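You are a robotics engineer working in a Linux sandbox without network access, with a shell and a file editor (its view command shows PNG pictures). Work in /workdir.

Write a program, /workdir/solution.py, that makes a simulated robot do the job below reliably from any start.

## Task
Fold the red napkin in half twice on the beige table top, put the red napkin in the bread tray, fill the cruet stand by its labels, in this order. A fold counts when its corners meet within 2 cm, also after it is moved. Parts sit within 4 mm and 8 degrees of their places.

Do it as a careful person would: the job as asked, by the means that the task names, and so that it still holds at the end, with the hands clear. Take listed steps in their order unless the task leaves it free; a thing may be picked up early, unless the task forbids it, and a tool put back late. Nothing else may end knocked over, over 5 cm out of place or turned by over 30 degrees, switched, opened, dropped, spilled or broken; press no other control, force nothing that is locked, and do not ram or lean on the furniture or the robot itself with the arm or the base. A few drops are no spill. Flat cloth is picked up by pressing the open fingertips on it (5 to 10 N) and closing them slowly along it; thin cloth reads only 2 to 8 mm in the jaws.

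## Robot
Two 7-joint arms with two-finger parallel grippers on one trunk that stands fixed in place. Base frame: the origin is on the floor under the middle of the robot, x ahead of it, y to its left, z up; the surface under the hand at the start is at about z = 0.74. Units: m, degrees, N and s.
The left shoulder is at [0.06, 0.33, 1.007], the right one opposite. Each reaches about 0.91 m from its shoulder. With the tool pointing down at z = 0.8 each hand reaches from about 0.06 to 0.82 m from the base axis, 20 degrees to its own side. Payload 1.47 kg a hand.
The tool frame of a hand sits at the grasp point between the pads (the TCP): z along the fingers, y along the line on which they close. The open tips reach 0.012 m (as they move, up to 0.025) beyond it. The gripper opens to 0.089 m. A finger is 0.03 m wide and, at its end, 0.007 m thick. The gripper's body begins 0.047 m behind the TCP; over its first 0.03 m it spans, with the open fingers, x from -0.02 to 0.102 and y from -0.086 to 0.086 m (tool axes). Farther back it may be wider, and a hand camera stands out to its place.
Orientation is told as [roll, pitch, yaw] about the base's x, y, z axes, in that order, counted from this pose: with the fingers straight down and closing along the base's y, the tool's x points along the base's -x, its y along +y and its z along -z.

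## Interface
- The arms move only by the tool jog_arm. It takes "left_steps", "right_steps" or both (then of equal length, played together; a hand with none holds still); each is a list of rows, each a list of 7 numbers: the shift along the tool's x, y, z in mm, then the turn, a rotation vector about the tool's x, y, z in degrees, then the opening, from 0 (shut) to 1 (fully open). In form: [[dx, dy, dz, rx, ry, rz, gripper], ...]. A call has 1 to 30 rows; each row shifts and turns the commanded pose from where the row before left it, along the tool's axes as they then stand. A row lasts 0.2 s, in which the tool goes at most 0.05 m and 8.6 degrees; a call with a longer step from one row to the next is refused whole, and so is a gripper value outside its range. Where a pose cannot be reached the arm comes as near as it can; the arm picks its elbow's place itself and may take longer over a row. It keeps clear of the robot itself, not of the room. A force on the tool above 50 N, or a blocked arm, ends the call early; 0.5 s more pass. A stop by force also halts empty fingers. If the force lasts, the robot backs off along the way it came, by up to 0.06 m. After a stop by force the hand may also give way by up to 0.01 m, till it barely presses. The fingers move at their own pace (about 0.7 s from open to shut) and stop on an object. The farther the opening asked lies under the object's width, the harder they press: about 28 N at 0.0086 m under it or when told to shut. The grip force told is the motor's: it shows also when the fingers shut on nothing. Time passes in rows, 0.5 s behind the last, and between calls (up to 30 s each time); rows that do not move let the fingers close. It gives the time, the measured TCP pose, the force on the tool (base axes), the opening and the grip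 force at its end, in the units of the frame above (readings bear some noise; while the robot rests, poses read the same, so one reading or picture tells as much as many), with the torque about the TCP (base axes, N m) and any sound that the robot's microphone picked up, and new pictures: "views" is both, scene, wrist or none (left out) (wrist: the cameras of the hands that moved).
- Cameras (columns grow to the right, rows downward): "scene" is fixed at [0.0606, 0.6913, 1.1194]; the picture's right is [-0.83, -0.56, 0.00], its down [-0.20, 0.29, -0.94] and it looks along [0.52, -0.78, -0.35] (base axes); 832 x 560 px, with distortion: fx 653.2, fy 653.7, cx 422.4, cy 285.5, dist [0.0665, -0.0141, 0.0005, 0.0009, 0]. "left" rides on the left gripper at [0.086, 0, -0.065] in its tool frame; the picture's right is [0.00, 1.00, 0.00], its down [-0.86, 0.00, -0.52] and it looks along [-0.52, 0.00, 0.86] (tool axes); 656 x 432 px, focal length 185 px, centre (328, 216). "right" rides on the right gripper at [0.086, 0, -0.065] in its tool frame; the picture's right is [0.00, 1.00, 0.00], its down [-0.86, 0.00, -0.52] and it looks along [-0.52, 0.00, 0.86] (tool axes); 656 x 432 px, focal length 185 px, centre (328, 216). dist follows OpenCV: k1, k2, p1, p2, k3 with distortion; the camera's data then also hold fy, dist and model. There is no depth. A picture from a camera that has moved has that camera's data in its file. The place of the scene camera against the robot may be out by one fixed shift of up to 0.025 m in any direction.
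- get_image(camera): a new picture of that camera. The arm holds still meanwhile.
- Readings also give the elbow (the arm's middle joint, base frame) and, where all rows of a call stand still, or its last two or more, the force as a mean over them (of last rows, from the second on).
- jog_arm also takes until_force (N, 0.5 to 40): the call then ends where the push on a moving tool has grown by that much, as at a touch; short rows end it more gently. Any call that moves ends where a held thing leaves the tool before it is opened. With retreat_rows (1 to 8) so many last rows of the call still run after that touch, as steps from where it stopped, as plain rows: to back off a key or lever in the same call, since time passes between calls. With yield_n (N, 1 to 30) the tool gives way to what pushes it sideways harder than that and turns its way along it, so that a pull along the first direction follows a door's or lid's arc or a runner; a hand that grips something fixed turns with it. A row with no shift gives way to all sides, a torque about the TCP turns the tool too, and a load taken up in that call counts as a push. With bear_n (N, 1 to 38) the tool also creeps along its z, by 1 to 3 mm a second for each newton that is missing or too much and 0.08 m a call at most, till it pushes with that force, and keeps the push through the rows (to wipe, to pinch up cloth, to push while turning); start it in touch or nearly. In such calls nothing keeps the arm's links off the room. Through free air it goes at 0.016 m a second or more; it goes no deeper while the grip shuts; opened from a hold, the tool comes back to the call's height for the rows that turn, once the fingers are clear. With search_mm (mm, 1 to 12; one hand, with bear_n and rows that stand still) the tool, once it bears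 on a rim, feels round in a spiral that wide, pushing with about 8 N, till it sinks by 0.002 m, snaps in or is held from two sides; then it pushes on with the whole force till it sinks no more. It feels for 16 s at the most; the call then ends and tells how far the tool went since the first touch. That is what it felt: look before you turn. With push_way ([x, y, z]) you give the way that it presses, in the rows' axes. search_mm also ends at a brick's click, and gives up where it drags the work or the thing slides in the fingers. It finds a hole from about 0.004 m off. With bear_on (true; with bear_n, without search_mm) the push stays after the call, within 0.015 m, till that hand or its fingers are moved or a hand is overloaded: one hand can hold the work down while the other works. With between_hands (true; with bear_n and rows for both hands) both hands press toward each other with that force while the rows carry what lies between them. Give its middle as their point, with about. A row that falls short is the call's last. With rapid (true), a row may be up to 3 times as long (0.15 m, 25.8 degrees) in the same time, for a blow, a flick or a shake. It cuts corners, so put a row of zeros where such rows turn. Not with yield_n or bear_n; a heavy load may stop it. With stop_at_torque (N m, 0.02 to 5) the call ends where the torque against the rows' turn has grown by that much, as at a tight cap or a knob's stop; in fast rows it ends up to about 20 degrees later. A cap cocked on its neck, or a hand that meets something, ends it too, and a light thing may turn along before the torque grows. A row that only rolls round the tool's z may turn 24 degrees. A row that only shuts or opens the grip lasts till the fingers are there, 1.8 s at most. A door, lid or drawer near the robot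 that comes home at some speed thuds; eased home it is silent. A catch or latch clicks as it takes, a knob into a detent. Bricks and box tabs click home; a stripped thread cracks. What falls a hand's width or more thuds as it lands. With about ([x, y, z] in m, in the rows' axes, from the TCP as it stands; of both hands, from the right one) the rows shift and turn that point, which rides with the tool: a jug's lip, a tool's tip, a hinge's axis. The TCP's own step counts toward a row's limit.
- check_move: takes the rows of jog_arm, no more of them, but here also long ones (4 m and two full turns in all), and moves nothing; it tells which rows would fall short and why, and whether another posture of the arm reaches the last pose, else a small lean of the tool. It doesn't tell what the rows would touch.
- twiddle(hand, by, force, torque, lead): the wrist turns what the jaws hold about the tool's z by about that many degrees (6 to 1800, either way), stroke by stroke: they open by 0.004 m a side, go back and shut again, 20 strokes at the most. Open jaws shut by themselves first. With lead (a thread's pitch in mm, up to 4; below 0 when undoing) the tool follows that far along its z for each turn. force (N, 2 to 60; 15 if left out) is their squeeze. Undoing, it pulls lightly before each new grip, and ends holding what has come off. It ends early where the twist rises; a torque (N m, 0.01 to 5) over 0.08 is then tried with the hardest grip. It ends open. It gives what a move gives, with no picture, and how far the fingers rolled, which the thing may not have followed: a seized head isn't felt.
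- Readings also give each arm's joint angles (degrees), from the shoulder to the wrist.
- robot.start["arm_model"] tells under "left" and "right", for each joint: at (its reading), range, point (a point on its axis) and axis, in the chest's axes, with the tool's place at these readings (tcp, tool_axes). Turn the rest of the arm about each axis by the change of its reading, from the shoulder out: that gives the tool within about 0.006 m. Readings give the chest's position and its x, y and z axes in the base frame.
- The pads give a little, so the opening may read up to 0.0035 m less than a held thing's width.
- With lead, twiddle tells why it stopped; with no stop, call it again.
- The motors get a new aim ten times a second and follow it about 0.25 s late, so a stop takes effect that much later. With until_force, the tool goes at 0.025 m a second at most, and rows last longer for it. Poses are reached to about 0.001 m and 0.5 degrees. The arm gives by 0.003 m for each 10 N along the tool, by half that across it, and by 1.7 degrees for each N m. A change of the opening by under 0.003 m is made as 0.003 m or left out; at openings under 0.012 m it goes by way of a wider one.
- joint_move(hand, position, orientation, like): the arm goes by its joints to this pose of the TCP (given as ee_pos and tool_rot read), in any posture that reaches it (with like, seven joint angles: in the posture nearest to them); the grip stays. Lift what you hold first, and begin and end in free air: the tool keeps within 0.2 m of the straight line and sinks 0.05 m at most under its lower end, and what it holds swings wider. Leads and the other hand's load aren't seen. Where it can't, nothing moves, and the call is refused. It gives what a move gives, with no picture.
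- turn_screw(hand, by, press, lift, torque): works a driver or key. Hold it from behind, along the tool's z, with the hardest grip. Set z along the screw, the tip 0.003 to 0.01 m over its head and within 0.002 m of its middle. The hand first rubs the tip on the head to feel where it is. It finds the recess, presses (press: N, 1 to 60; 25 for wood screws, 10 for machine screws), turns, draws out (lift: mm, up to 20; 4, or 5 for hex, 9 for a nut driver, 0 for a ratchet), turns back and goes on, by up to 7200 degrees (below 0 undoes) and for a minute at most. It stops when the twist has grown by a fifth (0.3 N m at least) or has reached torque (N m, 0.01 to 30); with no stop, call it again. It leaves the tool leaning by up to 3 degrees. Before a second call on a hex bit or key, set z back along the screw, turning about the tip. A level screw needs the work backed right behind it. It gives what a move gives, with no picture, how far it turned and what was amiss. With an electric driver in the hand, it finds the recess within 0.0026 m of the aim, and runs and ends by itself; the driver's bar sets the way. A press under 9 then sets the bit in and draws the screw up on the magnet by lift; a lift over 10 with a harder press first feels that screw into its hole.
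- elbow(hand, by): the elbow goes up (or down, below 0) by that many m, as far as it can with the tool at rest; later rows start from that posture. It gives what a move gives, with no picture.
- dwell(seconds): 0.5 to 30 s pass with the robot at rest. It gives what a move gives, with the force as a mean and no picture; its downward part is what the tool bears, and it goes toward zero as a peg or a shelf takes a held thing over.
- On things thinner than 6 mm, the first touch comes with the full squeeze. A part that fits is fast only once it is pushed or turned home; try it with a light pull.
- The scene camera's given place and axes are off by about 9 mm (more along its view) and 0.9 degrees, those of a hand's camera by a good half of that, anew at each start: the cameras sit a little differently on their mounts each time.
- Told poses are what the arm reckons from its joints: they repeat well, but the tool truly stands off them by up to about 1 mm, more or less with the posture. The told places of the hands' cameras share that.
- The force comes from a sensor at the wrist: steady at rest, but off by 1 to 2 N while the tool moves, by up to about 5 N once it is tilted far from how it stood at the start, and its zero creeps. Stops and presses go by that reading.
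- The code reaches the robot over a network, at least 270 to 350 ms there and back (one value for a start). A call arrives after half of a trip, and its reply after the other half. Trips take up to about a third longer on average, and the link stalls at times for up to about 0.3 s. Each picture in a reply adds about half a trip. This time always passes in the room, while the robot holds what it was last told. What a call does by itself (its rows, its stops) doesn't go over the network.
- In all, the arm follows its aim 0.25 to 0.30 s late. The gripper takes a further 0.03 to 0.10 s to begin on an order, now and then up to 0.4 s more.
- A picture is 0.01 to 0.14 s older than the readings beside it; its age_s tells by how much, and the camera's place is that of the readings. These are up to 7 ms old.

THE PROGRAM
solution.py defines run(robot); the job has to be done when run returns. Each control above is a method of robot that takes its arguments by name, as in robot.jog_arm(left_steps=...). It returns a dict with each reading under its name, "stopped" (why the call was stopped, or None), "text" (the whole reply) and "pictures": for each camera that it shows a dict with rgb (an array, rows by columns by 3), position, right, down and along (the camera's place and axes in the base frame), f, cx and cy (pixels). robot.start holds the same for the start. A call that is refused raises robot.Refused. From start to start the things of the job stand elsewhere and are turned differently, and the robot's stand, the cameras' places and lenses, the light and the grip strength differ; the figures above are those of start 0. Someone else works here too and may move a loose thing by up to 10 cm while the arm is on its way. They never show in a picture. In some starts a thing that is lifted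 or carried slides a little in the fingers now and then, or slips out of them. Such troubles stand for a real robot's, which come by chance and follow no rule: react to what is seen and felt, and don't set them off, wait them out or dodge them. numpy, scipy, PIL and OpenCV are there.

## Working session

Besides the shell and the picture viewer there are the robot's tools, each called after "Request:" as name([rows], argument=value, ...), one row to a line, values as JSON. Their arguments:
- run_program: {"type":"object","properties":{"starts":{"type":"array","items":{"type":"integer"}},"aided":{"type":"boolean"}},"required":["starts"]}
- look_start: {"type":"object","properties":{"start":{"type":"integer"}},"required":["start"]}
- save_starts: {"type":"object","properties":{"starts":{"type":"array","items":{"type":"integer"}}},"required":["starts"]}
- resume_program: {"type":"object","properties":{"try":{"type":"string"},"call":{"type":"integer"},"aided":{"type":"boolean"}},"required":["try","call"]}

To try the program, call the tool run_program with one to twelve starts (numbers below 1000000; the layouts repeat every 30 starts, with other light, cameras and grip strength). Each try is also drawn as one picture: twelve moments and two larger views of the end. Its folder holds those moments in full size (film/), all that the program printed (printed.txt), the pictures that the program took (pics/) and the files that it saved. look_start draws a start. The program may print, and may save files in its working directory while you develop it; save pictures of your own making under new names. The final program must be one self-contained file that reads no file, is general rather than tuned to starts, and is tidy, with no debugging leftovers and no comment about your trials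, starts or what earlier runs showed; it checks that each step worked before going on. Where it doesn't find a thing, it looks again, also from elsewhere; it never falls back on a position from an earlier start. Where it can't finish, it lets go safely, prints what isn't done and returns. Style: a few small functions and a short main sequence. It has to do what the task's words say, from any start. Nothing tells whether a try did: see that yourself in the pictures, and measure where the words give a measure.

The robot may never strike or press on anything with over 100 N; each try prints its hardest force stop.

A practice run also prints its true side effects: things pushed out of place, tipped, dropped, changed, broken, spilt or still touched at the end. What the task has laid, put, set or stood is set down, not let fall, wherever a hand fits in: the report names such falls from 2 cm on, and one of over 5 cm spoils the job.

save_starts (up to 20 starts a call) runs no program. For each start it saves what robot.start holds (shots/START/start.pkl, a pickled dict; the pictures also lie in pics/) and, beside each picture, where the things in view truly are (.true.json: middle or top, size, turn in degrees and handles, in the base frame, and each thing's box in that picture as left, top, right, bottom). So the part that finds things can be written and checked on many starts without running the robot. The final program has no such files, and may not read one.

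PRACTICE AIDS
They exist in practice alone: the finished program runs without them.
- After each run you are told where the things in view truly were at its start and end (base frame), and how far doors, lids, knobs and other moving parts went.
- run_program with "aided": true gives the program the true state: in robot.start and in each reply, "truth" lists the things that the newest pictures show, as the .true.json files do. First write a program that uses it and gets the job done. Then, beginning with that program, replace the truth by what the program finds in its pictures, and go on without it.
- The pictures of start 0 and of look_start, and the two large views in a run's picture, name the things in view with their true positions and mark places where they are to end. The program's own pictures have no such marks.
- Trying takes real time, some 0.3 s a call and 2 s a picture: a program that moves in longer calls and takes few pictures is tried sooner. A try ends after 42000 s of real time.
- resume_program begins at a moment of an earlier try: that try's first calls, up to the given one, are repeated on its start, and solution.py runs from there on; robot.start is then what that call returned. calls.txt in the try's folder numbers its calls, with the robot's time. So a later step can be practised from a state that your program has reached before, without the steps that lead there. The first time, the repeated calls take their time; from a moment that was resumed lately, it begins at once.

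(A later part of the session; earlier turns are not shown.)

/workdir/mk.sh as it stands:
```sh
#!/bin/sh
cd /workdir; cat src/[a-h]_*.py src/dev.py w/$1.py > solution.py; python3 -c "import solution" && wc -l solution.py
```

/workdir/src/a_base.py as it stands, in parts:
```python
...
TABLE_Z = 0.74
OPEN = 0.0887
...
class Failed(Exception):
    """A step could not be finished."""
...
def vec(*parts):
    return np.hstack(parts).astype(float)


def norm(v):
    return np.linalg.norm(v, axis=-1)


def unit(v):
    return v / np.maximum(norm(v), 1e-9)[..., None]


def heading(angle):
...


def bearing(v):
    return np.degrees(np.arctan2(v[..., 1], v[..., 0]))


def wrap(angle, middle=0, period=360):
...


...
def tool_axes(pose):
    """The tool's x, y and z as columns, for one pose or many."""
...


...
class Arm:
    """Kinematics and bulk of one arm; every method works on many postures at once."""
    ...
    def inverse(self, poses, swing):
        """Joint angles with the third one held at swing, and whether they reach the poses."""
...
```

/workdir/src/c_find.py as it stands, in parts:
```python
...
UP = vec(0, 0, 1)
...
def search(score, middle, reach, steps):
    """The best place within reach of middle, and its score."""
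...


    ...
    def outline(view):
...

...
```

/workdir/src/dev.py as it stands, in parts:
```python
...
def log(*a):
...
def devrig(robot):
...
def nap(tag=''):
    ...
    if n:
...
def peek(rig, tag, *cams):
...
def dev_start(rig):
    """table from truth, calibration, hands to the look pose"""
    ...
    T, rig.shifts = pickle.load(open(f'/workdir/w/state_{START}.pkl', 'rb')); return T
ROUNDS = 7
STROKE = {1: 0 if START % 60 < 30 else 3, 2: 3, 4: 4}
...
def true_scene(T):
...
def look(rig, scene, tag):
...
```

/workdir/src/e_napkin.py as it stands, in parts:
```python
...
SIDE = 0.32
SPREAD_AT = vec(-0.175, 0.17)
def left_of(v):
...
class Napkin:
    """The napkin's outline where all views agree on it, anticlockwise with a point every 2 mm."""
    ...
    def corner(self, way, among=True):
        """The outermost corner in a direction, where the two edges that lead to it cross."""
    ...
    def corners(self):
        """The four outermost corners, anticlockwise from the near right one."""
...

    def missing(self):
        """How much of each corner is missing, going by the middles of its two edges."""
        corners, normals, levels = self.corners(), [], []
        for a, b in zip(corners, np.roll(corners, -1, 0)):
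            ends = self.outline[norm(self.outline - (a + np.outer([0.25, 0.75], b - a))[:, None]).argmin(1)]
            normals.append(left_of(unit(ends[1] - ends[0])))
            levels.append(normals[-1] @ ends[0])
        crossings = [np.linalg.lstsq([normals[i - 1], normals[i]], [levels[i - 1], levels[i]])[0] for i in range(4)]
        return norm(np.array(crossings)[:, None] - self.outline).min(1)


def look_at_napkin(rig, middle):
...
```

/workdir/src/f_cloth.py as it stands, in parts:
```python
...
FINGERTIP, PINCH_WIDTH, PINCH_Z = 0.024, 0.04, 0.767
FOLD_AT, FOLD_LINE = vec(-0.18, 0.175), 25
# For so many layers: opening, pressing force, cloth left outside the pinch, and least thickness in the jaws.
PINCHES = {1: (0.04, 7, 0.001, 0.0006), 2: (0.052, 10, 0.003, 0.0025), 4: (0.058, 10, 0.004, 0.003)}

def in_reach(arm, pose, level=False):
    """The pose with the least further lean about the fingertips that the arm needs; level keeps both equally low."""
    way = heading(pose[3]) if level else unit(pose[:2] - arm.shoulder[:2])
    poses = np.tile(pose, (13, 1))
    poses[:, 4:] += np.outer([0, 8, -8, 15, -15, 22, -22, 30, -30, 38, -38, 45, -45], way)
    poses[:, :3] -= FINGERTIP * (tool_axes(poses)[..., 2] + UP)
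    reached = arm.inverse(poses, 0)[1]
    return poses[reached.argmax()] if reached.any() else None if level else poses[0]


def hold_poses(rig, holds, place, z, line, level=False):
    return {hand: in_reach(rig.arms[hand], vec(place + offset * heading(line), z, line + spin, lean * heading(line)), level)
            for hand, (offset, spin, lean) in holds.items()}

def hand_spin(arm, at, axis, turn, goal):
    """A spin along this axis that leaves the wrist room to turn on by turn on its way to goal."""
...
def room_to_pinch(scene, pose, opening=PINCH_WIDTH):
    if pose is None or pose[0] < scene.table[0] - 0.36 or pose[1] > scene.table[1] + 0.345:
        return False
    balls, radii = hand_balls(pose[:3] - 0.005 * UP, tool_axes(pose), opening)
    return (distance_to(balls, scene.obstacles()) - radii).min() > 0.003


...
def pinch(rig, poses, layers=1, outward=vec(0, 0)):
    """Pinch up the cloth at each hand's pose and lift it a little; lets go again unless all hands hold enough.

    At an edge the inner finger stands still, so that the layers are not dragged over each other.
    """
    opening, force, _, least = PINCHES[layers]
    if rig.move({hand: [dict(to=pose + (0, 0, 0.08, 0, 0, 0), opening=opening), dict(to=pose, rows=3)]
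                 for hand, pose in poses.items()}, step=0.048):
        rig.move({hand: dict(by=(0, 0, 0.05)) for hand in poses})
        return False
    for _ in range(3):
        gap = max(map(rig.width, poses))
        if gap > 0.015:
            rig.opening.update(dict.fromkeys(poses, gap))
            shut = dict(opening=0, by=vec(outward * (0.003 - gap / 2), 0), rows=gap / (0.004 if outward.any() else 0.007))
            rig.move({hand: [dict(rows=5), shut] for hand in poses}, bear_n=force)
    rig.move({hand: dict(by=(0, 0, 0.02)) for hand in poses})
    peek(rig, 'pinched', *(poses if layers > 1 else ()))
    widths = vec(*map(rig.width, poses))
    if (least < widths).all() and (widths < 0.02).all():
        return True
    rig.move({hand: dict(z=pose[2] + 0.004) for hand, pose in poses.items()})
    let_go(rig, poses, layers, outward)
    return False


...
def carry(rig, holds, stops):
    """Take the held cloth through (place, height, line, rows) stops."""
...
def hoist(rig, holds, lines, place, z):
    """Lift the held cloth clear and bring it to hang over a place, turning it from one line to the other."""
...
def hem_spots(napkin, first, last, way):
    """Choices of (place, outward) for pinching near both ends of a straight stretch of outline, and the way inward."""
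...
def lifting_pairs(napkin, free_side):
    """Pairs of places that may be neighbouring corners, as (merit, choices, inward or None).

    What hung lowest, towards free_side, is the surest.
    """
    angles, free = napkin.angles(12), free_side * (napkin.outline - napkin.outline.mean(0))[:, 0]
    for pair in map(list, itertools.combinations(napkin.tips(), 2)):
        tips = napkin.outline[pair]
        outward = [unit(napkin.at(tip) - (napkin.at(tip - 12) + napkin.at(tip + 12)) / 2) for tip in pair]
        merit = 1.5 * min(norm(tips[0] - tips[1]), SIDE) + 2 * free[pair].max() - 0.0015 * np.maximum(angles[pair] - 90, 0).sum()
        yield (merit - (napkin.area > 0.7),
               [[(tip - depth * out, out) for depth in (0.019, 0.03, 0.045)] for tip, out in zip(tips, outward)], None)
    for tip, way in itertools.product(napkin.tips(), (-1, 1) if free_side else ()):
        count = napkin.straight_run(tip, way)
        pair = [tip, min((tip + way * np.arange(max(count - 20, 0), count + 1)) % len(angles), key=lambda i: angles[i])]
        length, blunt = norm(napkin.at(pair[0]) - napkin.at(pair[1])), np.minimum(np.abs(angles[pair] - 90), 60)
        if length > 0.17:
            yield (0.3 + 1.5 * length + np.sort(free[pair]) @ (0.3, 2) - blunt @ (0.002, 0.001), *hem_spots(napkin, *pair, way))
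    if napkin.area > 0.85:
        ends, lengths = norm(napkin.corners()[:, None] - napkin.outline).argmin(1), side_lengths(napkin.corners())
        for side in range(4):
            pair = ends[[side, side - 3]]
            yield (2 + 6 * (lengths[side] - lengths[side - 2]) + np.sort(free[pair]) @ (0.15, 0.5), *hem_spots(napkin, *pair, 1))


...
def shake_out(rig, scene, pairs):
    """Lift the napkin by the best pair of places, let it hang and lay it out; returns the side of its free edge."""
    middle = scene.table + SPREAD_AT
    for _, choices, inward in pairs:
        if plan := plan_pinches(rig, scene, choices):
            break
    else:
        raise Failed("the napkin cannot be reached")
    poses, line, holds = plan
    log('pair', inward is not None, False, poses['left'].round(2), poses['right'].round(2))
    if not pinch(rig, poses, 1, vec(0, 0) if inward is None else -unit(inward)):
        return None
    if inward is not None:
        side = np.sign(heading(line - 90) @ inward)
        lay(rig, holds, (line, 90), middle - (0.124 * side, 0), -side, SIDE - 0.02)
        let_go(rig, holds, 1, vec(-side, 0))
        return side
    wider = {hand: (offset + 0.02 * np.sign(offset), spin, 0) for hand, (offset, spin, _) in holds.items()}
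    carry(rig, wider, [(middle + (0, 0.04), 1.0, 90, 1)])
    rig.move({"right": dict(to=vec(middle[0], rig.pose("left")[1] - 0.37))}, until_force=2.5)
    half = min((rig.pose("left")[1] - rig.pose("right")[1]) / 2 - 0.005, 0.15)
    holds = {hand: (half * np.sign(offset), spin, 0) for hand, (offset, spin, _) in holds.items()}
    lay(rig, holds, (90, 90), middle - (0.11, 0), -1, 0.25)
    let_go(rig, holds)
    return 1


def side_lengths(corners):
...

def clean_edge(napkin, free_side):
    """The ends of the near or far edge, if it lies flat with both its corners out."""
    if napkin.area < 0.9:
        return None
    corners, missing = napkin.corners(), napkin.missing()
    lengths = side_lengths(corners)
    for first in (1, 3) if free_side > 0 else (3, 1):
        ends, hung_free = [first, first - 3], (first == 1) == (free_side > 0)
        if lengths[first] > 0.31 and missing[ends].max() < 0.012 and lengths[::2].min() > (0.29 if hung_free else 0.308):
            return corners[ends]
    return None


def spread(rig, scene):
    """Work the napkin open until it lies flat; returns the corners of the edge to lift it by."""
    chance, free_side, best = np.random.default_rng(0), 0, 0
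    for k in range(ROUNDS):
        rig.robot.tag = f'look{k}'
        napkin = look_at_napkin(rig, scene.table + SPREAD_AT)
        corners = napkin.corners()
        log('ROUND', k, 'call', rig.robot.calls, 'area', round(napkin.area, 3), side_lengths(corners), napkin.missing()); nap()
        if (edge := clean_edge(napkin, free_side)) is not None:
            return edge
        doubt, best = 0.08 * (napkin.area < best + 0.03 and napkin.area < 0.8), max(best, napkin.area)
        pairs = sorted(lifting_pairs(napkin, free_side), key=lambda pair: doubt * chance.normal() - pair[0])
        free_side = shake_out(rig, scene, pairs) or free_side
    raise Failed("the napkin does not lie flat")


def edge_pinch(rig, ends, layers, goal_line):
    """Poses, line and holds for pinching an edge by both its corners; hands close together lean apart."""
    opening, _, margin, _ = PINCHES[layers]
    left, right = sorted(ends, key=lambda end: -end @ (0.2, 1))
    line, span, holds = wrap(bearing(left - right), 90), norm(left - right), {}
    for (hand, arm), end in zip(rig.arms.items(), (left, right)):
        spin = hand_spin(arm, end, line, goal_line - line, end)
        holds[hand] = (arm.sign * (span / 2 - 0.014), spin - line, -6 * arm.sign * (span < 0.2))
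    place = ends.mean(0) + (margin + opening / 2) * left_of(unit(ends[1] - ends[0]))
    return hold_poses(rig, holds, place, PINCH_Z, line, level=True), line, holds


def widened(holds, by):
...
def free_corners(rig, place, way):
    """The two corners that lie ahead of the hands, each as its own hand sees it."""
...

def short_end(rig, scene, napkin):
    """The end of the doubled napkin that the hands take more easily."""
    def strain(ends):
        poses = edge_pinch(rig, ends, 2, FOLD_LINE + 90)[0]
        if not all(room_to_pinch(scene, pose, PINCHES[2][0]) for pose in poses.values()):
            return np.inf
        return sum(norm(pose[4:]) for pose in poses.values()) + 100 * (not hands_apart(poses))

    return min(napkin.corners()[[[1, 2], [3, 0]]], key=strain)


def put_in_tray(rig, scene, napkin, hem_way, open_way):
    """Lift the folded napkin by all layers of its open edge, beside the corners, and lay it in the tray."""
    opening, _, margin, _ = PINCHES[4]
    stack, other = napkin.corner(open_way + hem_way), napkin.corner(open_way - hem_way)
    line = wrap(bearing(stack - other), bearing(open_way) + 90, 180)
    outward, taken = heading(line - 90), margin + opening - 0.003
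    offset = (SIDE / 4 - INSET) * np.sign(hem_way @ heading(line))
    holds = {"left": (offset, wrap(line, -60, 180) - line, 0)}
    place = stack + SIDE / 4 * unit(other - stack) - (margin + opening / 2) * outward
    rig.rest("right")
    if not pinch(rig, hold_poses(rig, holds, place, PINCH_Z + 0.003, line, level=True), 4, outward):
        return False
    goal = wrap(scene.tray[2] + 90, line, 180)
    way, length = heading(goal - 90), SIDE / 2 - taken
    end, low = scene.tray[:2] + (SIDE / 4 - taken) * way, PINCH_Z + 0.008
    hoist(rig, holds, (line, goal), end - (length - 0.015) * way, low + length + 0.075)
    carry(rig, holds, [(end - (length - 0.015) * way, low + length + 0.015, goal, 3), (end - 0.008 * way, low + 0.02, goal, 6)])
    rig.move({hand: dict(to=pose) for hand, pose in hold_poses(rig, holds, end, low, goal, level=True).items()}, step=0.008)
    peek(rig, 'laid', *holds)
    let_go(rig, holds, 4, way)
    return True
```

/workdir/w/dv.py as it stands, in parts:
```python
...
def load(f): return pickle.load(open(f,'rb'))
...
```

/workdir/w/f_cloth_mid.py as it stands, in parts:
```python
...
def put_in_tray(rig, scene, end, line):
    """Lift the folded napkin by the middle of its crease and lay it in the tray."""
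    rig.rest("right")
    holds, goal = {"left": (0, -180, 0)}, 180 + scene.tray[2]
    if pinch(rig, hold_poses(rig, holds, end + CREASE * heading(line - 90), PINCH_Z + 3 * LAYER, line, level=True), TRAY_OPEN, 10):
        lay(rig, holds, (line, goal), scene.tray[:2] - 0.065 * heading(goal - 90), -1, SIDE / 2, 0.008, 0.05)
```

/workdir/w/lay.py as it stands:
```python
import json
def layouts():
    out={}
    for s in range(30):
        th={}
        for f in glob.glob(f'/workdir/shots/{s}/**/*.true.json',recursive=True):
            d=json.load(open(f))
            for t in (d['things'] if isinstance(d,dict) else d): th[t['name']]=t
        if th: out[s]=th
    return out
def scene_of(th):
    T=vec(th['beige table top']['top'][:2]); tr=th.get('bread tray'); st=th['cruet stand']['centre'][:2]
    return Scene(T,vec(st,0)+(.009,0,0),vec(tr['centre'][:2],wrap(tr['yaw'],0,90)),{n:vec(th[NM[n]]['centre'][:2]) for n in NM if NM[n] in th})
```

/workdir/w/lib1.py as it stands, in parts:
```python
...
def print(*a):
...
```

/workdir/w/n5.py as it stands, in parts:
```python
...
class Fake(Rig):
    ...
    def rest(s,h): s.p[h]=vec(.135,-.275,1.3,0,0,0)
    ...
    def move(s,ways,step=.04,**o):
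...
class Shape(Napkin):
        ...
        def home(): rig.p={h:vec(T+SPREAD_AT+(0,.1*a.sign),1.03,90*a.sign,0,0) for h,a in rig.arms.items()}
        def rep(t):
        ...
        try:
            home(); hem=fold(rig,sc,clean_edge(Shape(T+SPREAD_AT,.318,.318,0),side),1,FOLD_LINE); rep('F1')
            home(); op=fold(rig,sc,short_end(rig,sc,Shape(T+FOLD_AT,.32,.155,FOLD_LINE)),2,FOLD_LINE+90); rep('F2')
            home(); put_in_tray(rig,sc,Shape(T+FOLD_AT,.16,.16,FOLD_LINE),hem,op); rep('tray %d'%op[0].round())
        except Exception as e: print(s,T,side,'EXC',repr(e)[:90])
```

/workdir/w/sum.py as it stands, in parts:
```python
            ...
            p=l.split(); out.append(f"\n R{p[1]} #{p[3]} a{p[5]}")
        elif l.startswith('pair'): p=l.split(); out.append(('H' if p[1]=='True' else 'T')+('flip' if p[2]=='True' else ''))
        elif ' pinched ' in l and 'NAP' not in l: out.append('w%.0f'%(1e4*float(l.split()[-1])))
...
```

```bash
cd /workdir; cp src/f_cloth.py w/f_cloth_drape.py; python3 - <<'E'
import re
s=open('src/f_cloth.py').read()
def sub(name,new):
    global s
    m=re.search(r'^def '+name+r'\(.*?(?=^def |\Z)',s,re.S|re.M); s=s[:m.start()]+(new.strip('\n')+'\n\n\n' if new else '')+s[m.end():]
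s=s.replace("FOLD_AT, FOLD_LINE = vec(-0.18, 0.175), 25","FOLD_AT, FOLD_LINE, NEAR_EDGE = vec(-0.183, 0.177), 25, -0.378")
sub('let_go','''
def let_go(rig, hands, outward=vec(0, 0), opening=PINCH_WIDTH):
    """Open the fingers and rise. Given a way outward, one finger holds the cloth down and the other strokes it flat."""
    if outward.any():
        stroke = dict(opening=opening, by=vec(outward * (opening / 2 - 0.003), -1.3 * opening ** 2), rows=opening / 0.006)
        rig.move({hand: [dict(rows=4), stroke] for hand in hands}, bear_n=3)
    else:
        rig.move({hand: dict(opening=opening, rows=3) for hand in hands})
    rig.move({hand: dict(by=(0, 0, 0.07), rows=3) for hand in hands})


def smooth(rig, poses, outward):
    """Stroke the cloth flat from each hand's pose outward."""
    if not rig.move({hand: [dict(to=pose + (0, 0, 0.06, 0, 0, 0), opening=0), dict(to=pose, rows=3)]
                     for hand, pose in poses.items()}, step=0.048):
        let_go(rig, poses, outward, 0.066)
''')
s=s.replace("    let_go(rig, poses, layers, outward)\n    return False","    let_go(rig, poses, outward, opening)\n    return False")
sub('lay','''
def lay(rig, holds, lines, end, side, length, floor=0.0, edge=None):
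    """Lift cloth that will hang by this length and lay it down as far as end.

    The hands move to the right of their line, or with side -1 to its left. Given the x of the table's
    edge, they draw the cloth over that edge, which combs out corners that curl under.
    """
    way, touch, line = side * heading(lines[1] - 90), TABLE_Z + 0.002 + floor + length, lines[1]
    start, low = end - (length - 0.01) * way, PINCH_Z + 0.002 + floor
    if edge is None:
        over, stops = start - 0.03 * way, [(start + 0.02 * way, touch - 0.012, line, 3)]
    else:
        over = vec(edge - 0.03, start[1])
        stops = [(over, touch - 0.045, line, 3), (start + 0.05 * way, touch - 0.045, line, 5)]
    hoist(rig, holds, lines, over, touch + 0.03)
    carry(rig, holds, stops + [(end - 0.015 * way, low + 0.016, line, length / 0.026), (end, low, line, 2)])
    peek(rig, 'laid', *holds)
''')
s=s.replace('''        ends, lengths = norm(napkin.corners()[:, None] - napkin.outline).argmin(1), side_lengths(napkin.corners())
        for side in range(4):
            pair = ends[[side, side - 3]]
            yield (2 + 6 * (lengths[side] - lengths[side - 2]) + np.sort(free[pair]) @ (0.15, 0.5), *hem_spots(napkin, *pair, 1))
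''','''        ends, flaws = norm(napkin.corners()[:, None] - napkin.outline).argmin(1), edge_flaws(napkin)
        for side, liking in enumerate((0.03, 0.015, -0.1, -0.02) if free_side > 0 else (-0.02, 0, -0.1, 0.015)):
            yield 2 + liking - flaws[side], *hem_spots(napkin, *ends[[side, side - 3]], 1)
''')
s=s.replace('''        lay(rig, holds, (line, 90), middle - (0.124 * side, 0), -side, SIDE - 0.02)
        let_go(rig, holds, 1, vec(-side, 0))
''','''        edge = scene.table[0] + NEAR_EDGE
        lay(rig, holds, (line, 90), middle - (0.124 * side, 0), -side, SIDE - 0.02, edge=edge if side < 0 and edge > 0.21 else None)
        let_go(rig, holds, vec(-side, 0), 0.05)
''')
sub('clean_edge','''
def edge_flaws(napkin):
    """How much the right, far, left and near edges lack, in length and at their corners."""
    missing = napkin.missing()
    return np.maximum(missing, np.roll(missing, -1)) + np.maximum(0.312 - side_lengths(napkin.corners()), 0)
''')
sub('spread','''
def spread(rig, scene):
    """Work the napkin open until it lies flat; returns the corners of the edge to lift it by."""
    chance, free_side, best, smoothed = np.random.default_rng(0), 0, 0, False
    for k in range(ROUNDS):
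        rig.robot.tag = f'look{k}'
        napkin = look_at_napkin(rig, scene.table + SPREAD_AT)
        log('ROUND', k, 'call', rig.robot.calls, 'area', round(napkin.area, 3), side_lengths(napkin.corners()), napkin.missing()); nap()
        ends = napkin.corners()[[1, 2] if free_side > 0 else [3, 0]]
        flaw = edge_flaws(napkin).max() if napkin.area > 0.9 else 1
        if smoothed and flaw < 0.015:
            return ends
        if not smoothed and flaw < 0.035:
            log('pair', 'S', 'S')
            smooth(rig, edge_holds(rig, ends, 0.055, 90)[0], -left_of(unit(ends[1] - ends[0])))
            smoothed = True
            continue
        doubt, best = 0.08 * (napkin.area < best + 0.03 and napkin.area < 0.8), max(best, napkin.area)
        pairs = sorted(lifting_pairs(napkin, free_side), key=lambda pair: doubt * chance.normal() - pair[0])
        free_side, smoothed = shake_out(rig, scene, pairs) or free_side, False
    raise Failed("the napkin does not lie flat")
''')
sub('edge_pinch','''
def edge_holds(rig, ends, depth, goal_line, inset=0.014, leans=(0, 0)):
    """Poses, line and holds for the hands near both ends of an edge (given anticlockwise), this deep inside it."""
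    left, right = sorted(ends, key=lambda end: -end @ (0.2, 1))
    line, holds = wrap(bearing(left - right), 90), {}
    for (hand, arm), end, lean in zip(rig.arms.items(), (left, right), leans):
        spin = hand_spin(arm, end, line, goal_line - line, end)
        holds[hand] = (arm.sign * (norm(left - right) / 2 - inset), spin - line, lean)
    place = ends.mean(0) + depth * left_of(unit(ends[1] - ends[0]))
    return hold_poses(rig, holds, place, PINCH_Z, line, level=True), line, holds
''')
sub('fold','''
def first_fold(rig, scene, ends):
    """Lift the flat napkin by an edge, lay its lower half down, and set the held corners on the free ones.

    Returns the way that the hems then face, or None if the pinch failed.
    """
    opening, _, margin, _ = PINCHES[1]
    outward, taken = -left_of(unit(ends[1] - ends[0])), margin + opening - 0.003
    poses, line, holds = edge_holds(rig, ends, margin + opening / 2, FOLD_LINE)
    if not pinch(rig, poses, 1, outward):
        return None
    side = np.sign(heading(line - 90) @ outward)
    way, swing = side * heading(FOLD_LINE - 90), SIDE / 2 - taken
    crease, upright = scene.table + FOLD_AT - (SIDE / 4 + 0.013) * way, PINCH_Z + swing
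    taut, halfway = widened(holds, 0.004), crease + 0.55 * swing * way
    hoist(rig, taut, (line, FOLD_LINE), crease + (SIDE / 2 + 0.045) * way, upright + SIDE / 2 + 0.02)
    carry(rig, taut, [(crease + (SIDE / 2 - 0.005) * way, upright + SIDE / 2 - 0.015, FOLD_LINE, 4),
                      (crease - 0.012 * way, upright - 0.005, FOLD_LINE, 8), (halfway, PINCH_Z + 0.7 * swing, FOLD_LINE, 5)])
    rig.robot.tag = 'half'
    targets = free_corners(rig, halfway, way)
    log('targets', targets.round(3).tolist(), 'span', round(norm(targets[0] - targets[1]), 3), round(norm(ends[0] - ends[1]), 3)); nap('half')
    line = wrap(bearing(targets[0] - targets[1]), FOLD_LINE)
    way = side * heading(line - 90)
    holds = widened(holds, min(norm(targets[0] - targets[1]) - norm(ends[0] - ends[1]), 0.004))
    end = targets.mean(0) - (taken - 0.005) * way
    carry(rig, holds, [(end, PINCH_Z + 0.03, line, 4), (end, PINCH_Z + 0.004, line, 3)])
    peek(rig, 'laid', *holds)
    let_go(rig, holds, way, 0.052)
    nap('stroked')
    rig.move({"right": dict(by=(-0.02, -0.14, 0.1))})
    smooth(rig, hold_poses(rig, {"left": (0, *holds["left"][1:])}, end - 0.015 * way, PINCH_Z + 0.002, line, level=True), way)
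    rig.move({"left": dict(by=(0, 0.1, 0.1))})
    return way


def second_fold(rig, scene, napkin, hem_way):
    """Lift both layers by the line that halves the hems, and lay them down doubled; returns the way of the open end."""
    along = heading(wrap(bearing(hem_way) + 90, 0, 180))
    near, far = napkin.corner(hem_way - along), napkin.corner(hem_way + along)
    along = unit(far - near)
    ends = napkin.crossings((near + far) / 2 + 0.004 * along, left_of(along))
    goal = bearing(along) + 90
    poses, line, holds = edge_holds(rig, ends, 0, goal, 0.019, (0, 8) if hem_way[1] > 0 else (-8, 0))
    if not pinch(rig, poses, 2):
        return None
    end = ends.mean(0) + (np.clip(0.62 - scene.table[0], -0.03, 0.05) - 0.04) * along
    lay(rig, widened(holds, 0.003), (line, line), end, -1, SIDE / 2, 0.002)
    let_go(rig, holds)
    return along
''')
sub('short_end','')
sub('put_in_tray','''
def put_in_tray(rig, scene, napkin, hem_way, open_way):
    """Lift the folded napkin by all layers of its open end, beside the corners, and lay it in the tray.

    It hangs askew from that grip, so the hand comes down turned against the tray by as much.
    """
    opening, _, margin, _ = PINCHES[4]
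    stack, other = napkin.corner(open_way + hem_way), napkin.corner(open_way - hem_way)
    line = wrap(bearing(stack - other), bearing(open_way) + 90, 180)
    outward, side = heading(line - 90), np.sign(hem_way @ heading(line))
    goal = wrap(scene.tray[2] + side * 90, side * 90, 90) + side * 17
    end = scene.tray[:2] + 0.052 * heading(goal - 90)
    grip = stack + 0.02 * unit(other - stack) - (margin + opening / 2) * outward
    goal = wrap(goal, line)
    holds = {"left": (0.045 * side, hand_spin(rig.arms["left"], grip, line, goal - line, end) - line, 0)}
    rig.rest("right")
    if not pinch(rig, hold_poses(rig, holds, grip - 0.045 * side * heading(line), PINCH_Z + 0.003, line, level=True), 4, outward):
        return False
    way, low = heading(goal - 90), PINCH_Z + 0.008
    hoist(rig, holds, (line, goal), end - 0.1 * way, low + 0.2)
    carry(rig, holds, [(end - 0.11 * way, low + 0.135, goal, 3), (end - 0.006 * way, low + 0.022, goal, 6)])
    rig.move({hand: dict(to=pose) for hand, pose in hold_poses(rig, holds, end, low, goal, level=True).items()}, step=0.008)
    peek(rig, 'laid', *holds)
    let_go(rig, holds, way, 0.054)
    return True
''')
open('src/f_cloth.py','w').write(s.rstrip('\n')+'\n')
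s=open('src/e_napkin.py').read()
s=s.replace('''    def missing(self):''','''    def crossings(self, point, way):
        """Where a line through the napkin crosses its outline."""
        off, along = np.abs((self.outline - point) @ left_of(way)), (self.outline - self.outline.mean(0)) @ way
        ends = self.outline[[np.where(side * along > 0, off, 1).argmin() for side in (-1, 1)]]
        return point + np.outer((ends - point) @ way, way)

    def missing(self):''')
open('src/e_napkin.py','w').write(s)
s=open('src/dev.py').read()
s=s.replace("ROUNDS = 7","ROUNDS = 11"); s=re.sub(r"STROKE = .*\nINSET = .*\n","",s); open('src/dev.py','w').write(s)
E
cat > w/x2.py <<'E'
def close_ups(rig,at,way,tag):
    """views of a corner by the left hand: from above, and from outside"""
    arm=rig.arms['left']
    for k,(spin,back,z) in enumerate(((wrap(bearing(way),0),.0,.84),(wrap(bearing(way),0),-.035,.80))):
        if spin<-100: spin+=360
        p=in_reach(arm,vec(at-back*way,z,spin,0,0))
        rig.move({'left':[dict(to=p+(0,0,.03,0,0,0),opening=OPEN),dict(to=p)]}); peek(rig,f'{tag}{k}','left')
def cloth(rig,sc,ends):
    for k in range(2):
        hem=first_fold(rig,sc,ends); n=look(rig,sc,'F1')
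        if hem is not None: break
        ends=spread(rig,sc)
    if n.area>.62: return
    for k in range(3):
        op=second_fold(rig,sc,n,hem); n=look(rig,sc,'F2')
        if op is not None: break
    if n.area>.36: return
    rig.rest('right'); close_ups(rig,n.corner(op+hem),unit(op+hem),'stack')
    for k in range(2):
        if put_in_tray(rig,sc,n,hem,op): break
        rig.move({'left':dict(to=vec(sc.table+SPREAD_AT,1.0),opening=OPEN)}); rig.robot.tag='again'; n=Napkin([rig.look('left')],sc.table+SPREAD_AT); nap('again')
    rig.move({'left':dict(to=vec(sc.tray[:2]+(-.04,0),.93),opening=OPEN)}); peek(rig,'tray','left','scene')
def run(robot):
    rig=devrig(robot); spy=rig.robot
    try:
        T=dev_start(rig); sc=true_scene(T)
        cloth(rig,sc,spread(rig,sc))
    except Exception: log(traceback.format_exc())
E
python3 - <<'E'
s=open('/workdir/w/n5.py').read()
a=s.index("            home(); hem=fold"); b=s.index("        except Exception as e")
s=s[:a]+'''            sq=Shape(T+SPREAD_AT,.318,.318,0); ends=sq.corners()[[1,2] if side>0 else [3,0]]
            home(); shake_out(rig,sc,sorted(lifting_pairs(sq,side),key=lambda p:-p[0])); rep('H')
            home(); shake_out(rig,sc,[p for p in list(lifting_pairs(sq,side))[-4:] if p[2][0]>.01]); rep('Hnear')
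            home(); shake_out(rig,sc,[p for p in list(lifting_pairs(sq,side))[-4:] if p[2][0]<-.01]); rep('Hfar')
            home(); smooth(rig,edge_holds(rig,ends,.055,90)[0],vec(side,0)); rep('S')
            home(); hem=first_fold(rig,sc,ends); rep('F1')
            home(); op=second_fold(rig,sc,Shape(T+FOLD_AT,.32,.155,FOLD_LINE),hem); rep('F2')
            home(); put_in_tray(rig,sc,Shape(T+FOLD_AT+.03*op,.16,.16,FOLD_LINE),hem,op); rep('tray %d'%op[0].round())
'''+s[b:]
open('/workdir/w/n5.py','w').write(s)
E
./mk.sh x2; python3 w/n5.py | cut -c1-170
```

```text
1020 solution.py
0 [ 0.66 -0.05] -1 tray 1 1 ('left', [0.36, -0.23, 0.91, 108.0, 0.0, 0.0], False, 0.159)
2 [0.61 0.05] 1 Hnear 2 ('left', [0.29, 0.37, 0.77, 90.0, 0.0, 0.0], False, 0.014)
2 [0.61 0.05] -1 H 2 ('left', [0.29, 0.37, 0.77, 90.0, 0.0, 0.0], False, 0.014)
2 [0.61 0.05] -1 Hnear 2 ('left', [0.29, 0.37, 0.77, 90.0, 0.0, 0.0], False, 0.014)
11 [ 0.61 -0.05] 1 Hnear 1 ('left', [0.29, 0.27, 0.77, 90.0, 0.0, 0.0], False, 0.017)
11 [ 0.61 -0.05] -1 H 1 ('left', [0.29, 0.27, 0.77, 90.0, 0.0, 0.0], False, 0.017)
11 [ 0.61 -0.05] -1 Hnear 1 ('left', [0.29, 0.27, 0.77, 90.0, 0.0, 0.0], False, 0.017)
13 [0.56 0.  ] 1 Hnear 3 ('left', [0.25, 0.32, 0.77, 90.0, -7.99, 0.48], False, 0.018)
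13 [0.56 0.  ] -1 H 3 ('left', [0.25, 0.32, 0.77, 90.0, -7.99, 0.48], False, 0.018)
13 [0.56 0.  ] -1 Hnear 3 ('left', [0.25, 0.32, 0.77, 90.0, -7.99, 0.48], False, 0.018)
13 [0.56 0.  ] -1 S 4 ('left', [0.27, 0.31, 0.76, 90.0, 0.0, 15.0], False, 0.05)
16 [0.56 0.  ] 1 Hnear 3 ('left', [0.25, 0.32, 0.77, 90.0, -7.99, 0.48], False, 0.018)
16 [0.56 0.  ] -1 H 3 ('left', [0.25, 0.32, 0.77, 90.0, -7.99, 0.48], False, 0.018)
16 [0.56 0.  ] -1 Hnear 3 ('left', [0.25, 0.32, 0.77, 90.0, -7.99, 0.48], False, 0.018)
16 [0.56 0.  ] -1 S 4 ('left', [0.27, 0.31, 0.76, 90.0, 0.0, 15.0], False, 0.05)
18 [ 0.61 -0.05] 1 Hnear 1 ('left', [0.29, 0.27, 0.77, 90.0, 0.0, 0.0], False, 0.017)
18 [ 0.61 -0.05] -1 H 1 ('left', [0.29, 0.27, 0.77, 90.0, 0.0, 0.0], False, 0.017)
18 [ 0.61 -0.05] -1 Hnear 1 ('left', [0.29, 0.27, 0.77, 90.0, 0.0, 0.0], False, 0.017)
22 [0.71 0.1 ] 1 H 3 ('right', [0.68, 0.12, 0.77, -90.0, 6.39, 4.82], False, 0.043)
22 [0.71 0.1 ] 1 Hfar 3 ('right', [0.68, 0.12, 0.77, -90.0, 6.39, 4.82], False, 0.043)
22 [0.71 0.1 ] 1 S 4 ('right', [0.65, 0.12, 0.76, -90.0, 0.0, 8.0], False, 0.039)
22 [0.71 0.1 ] 1 F2 2 ('right', [0.55, 0.2, 0.94, -77.5, -3.17, 6.8], False, 0.085)
22 [0.71 0.1 ] -1 Hfar 3 ('right', [0.68, 0.12, 0.77, -90.0, 6.39, 4.82], False, 0.043)
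22 [0.71 0.1 ] -1 F2 1 ('right', [0.55, 0.19, 0.94, -77.5, -3.38, 7.25], False, 0.084)
28 [ 0.61 -0.05] 1 Hnear 1 ('left', [0.29, 0.27, 0.77, 90.0, 0.0, 0.0], False, 0.017)
28 [ 0.61 -0.05] -1 H 1 ('left', [0.29, 0.27, 0.77, 90.0, 0.0, 0.0], False, 0.017)
28 [ 0.61 -0.05] -1 Hnear 1 ('left', [0.29, 0.27, 0.77, 90.0, 0.0, 0.0], False, 0.017)
```

```bash
cd /workdir; python3 - <<'E'
s=open('src/f_cloth.py').read()
s=s.replace('''hand_spin(rig.arms["left"], grip, line, goal - line, end) - line, 0)}''','-180, 0)}')
s=s.replace('''def in_reach(arm, pose, level=False):
    """The pose with the least further lean about the fingertips that the arm needs; level keeps both equally low."""
    way = heading(pose[3]) if level else unit(pose[:2] - arm.shoulder[:2])
    poses = np.tile(pose, (13, 1))
    poses[:, 4:] += np.outer([0, 8, -8, 15, -15, 22, -22, 30, -30, 38, -38, 45, -45], way)
    poses[:, :3] -= FINGERTIP * (tool_axes(poses)[..., 2] + UP)
    reached = arm.inverse(poses, 0)[1]
    return poses[reached.argmax()] if reached.any() else None if level else poses[0]


def hold_poses(rig, holds, place, z, line, level=False):
    return {hand: in_reach(rig.arms[hand], vec(place + offset * heading(line), z, line + spin, lean * heading(line)), level)
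''','''def in_reach(arm, pose):
    """The pose with the least further lean about the fingertips that the arm needs; low down, both tips stay level."""
    angles, radial = vec(0, 8, -8, 15, -15, 22, -22, 30, -30, 38, -38, 45, -45), unit(pose[:2] - arm.shoulder[:2])
    leans = np.concatenate([np.outer(angles[:7 if pose[2] < 0.79 else 0], heading(pose[3])), np.outer(angles, radial)])
    poses = pose + np.c_[np.zeros((len(leans), 4)), leans]
    poses[:, :3] -= FINGERTIP * (tool_axes(poses)[..., 2] + UP)
    return poses[arm.inverse(poses, 0)[1].argmax()]


def hold_poses(rig, holds, place, z, line):
    return {hand: in_reach(rig.arms[hand], vec(place + offset * heading(line), z, line + spin, lean * heading(line)))
''')
s=s.replace(", level=True)",")")
s=s.replace("    if pose is None or pose[0]","    if abs(tool_axes(pose)[2, 1]) > 0.08 or pose[0]")
open('src/f_cloth.py','w').write(s)
s=open('w/sum.py').read()
s=s.replace("out.append(('H' if p[1]=='True' else 'T')","out.append(('H' if p[1]=='True' else 'S' if p[1]=='S' else 'T')"); open('w/sum.py','w').write(s)
E
./mk.sh x2; python3 w/n5.py | cut -c1-170 | grep -v Hnear
```

```text
1019 solution.py
2 [0.61 0.05] -1 H 2 ('left', [0.29, 0.37, 0.77, 90.0, 0.0, 0.0], False, 0.014)
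11 [ 0.61 -0.05] -1 H 1 ('left', [0.29, 0.27, 0.77, 90.0, 0.0, 0.0], False, 0.017)
13 [0.56 0.  ] 1 EXC Failed('the napkin cannot be reached')
13 [0.56 0.  ] -1 EXC Failed('the napkin cannot be reached')
16 [0.56 0.  ] 1 EXC Failed('the napkin cannot be reached')
16 [0.56 0.  ] -1 EXC Failed('the napkin cannot be reached')
18 [ 0.61 -0.05] -1 H 1 ('left', [0.29, 0.27, 0.77, 90.0, 0.0, 0.0], False, 0.017)
22 [0.71 0.1 ] 1 H 3 ('right', [0.68, 0.12, 0.76, -90.0, -0.0, 15.0], False, 0.022)
22 [0.71 0.1 ] 1 Hfar 3 ('right', [0.68, 0.12, 0.76, -90.0, -0.0, 15.0], False, 0.022)
22 [0.71 0.1 ] 1 S 4 ('right', [0.65, 0.12, 0.76, -90.0, 0.0, 8.0], False, 0.039)
22 [0.71 0.1 ] 1 F2 2 ('right', [0.55, 0.2, 0.94, -77.5, -3.17, 6.8], False, 0.085)
22 [0.71 0.1 ] -1 Hfar 3 ('right', [0.68, 0.12, 0.76, -90.0, -0.0, 15.0], False, 0.022)
22 [0.71 0.1 ] -1 F2 1 ('right', [0.55, 0.19, 0.94, -77.5, -3.38, 7.25], False, 0.084)
28 [ 0.61 -0.05] -1 H 1 ('left', [0.29, 0.27, 0.77, 90.0, 0.0, 0.0], False, 0.017)
```

```bash
cd /workdir; python3 - <<'E'
exec(open('w/dv.py').read())
st=load('shots/0/start.pkl'); a=Arm(st,'left'); print(a.limits.T)
for z in (.767,1.0):
  for x in (.33,.30,.28,.26,.24,.22,.2):
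    q,ok=a.inverse(np.tile(vec(x,.33,z,90,0,0),(3,1)),vec(0,-25,25)); print(z,x,ok,q[0].round(),q[1].round())
E
```

```text
[[-169. -110. -169.    3. -169.  -89. -169.]
 [ 169.  112.  169.  175.  169.  172.  169.]]
0.767 0.33 [ True  True  True] [  0. -11.   0. 169.   0.  21.  90.] [ 21. -12. -25. 169. -13.  22.  99.]
0.767 0.3 [False  True  True] [  0. -17.   0. 175.   0.  22.  90.] [ 18. -18. -25. 175. -20.  23. 103.]
0.767 0.28 [False False False] [  0. -23.   0. 175.   0.  24.  90.] [ 16. -24. -25. 175. -24.  25. 105.]
0.767 0.26 [False False False] [  0. -32.   0. 175.   0.  29.  90.] [ 13. -32. -25. 175. -27.  30. 105.]
0.767 0.24 [False False False] [  0. -51.   0. 175.   0.  41.  90.] [  9. -49. -25. 175. -29.  41. 104.]
0.767 0.22 [False False False] [   0. -110.    0.  175.    0.   93.   90.] [ -11. -110.  -25.  175.  -23.   95.   90.]
0.767 0.2 [False False False] [   0. -110.    0.  175.    0.   98.   90.] [ -13. -110.  -25.  175.  -22.  102.   88.]
1.0 0.33 [ True  True  True] [ -0. -42.   0. 147.   0.  75.  90.] [ 33. -47. -25. 146. -18.  79. 109.]
1.0 0.3 [ True  True  True] [ -0. -49.   0. 151.   0.  79.  90.] [ 36. -55. -25. 149. -20.  84. 113.]
1.0 0.28 [ True  True  True] [ -0. -54.   0. 153.   0.  81.  90.] [ 38. -61. -25. 151. -22.  87. 116.]
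1.0 0.26 [ True  True  True] [ -0. -59.   0. 155.   0.  84.  90.] [ 41. -67. -25. 153. -23.  92. 120.]
1.0 0.24 [ True  True  True] [ -0. -64.   0. 156.   0.  88.  90.] [ 45. -74. -25. 154. -24.  97. 125.]
1.0 0.22 [ True  True  True] [ -0. -70.   0. 158.   0.  92.  90.] [ 52. -81. -25. 155. -25. 103. 131.]
1.0 0.2 [ True  True  True] [ -0. -75.   0. 159.   0.  96.  90.] [ 64. -90. -25. 156. -27. 112. 143.]
```

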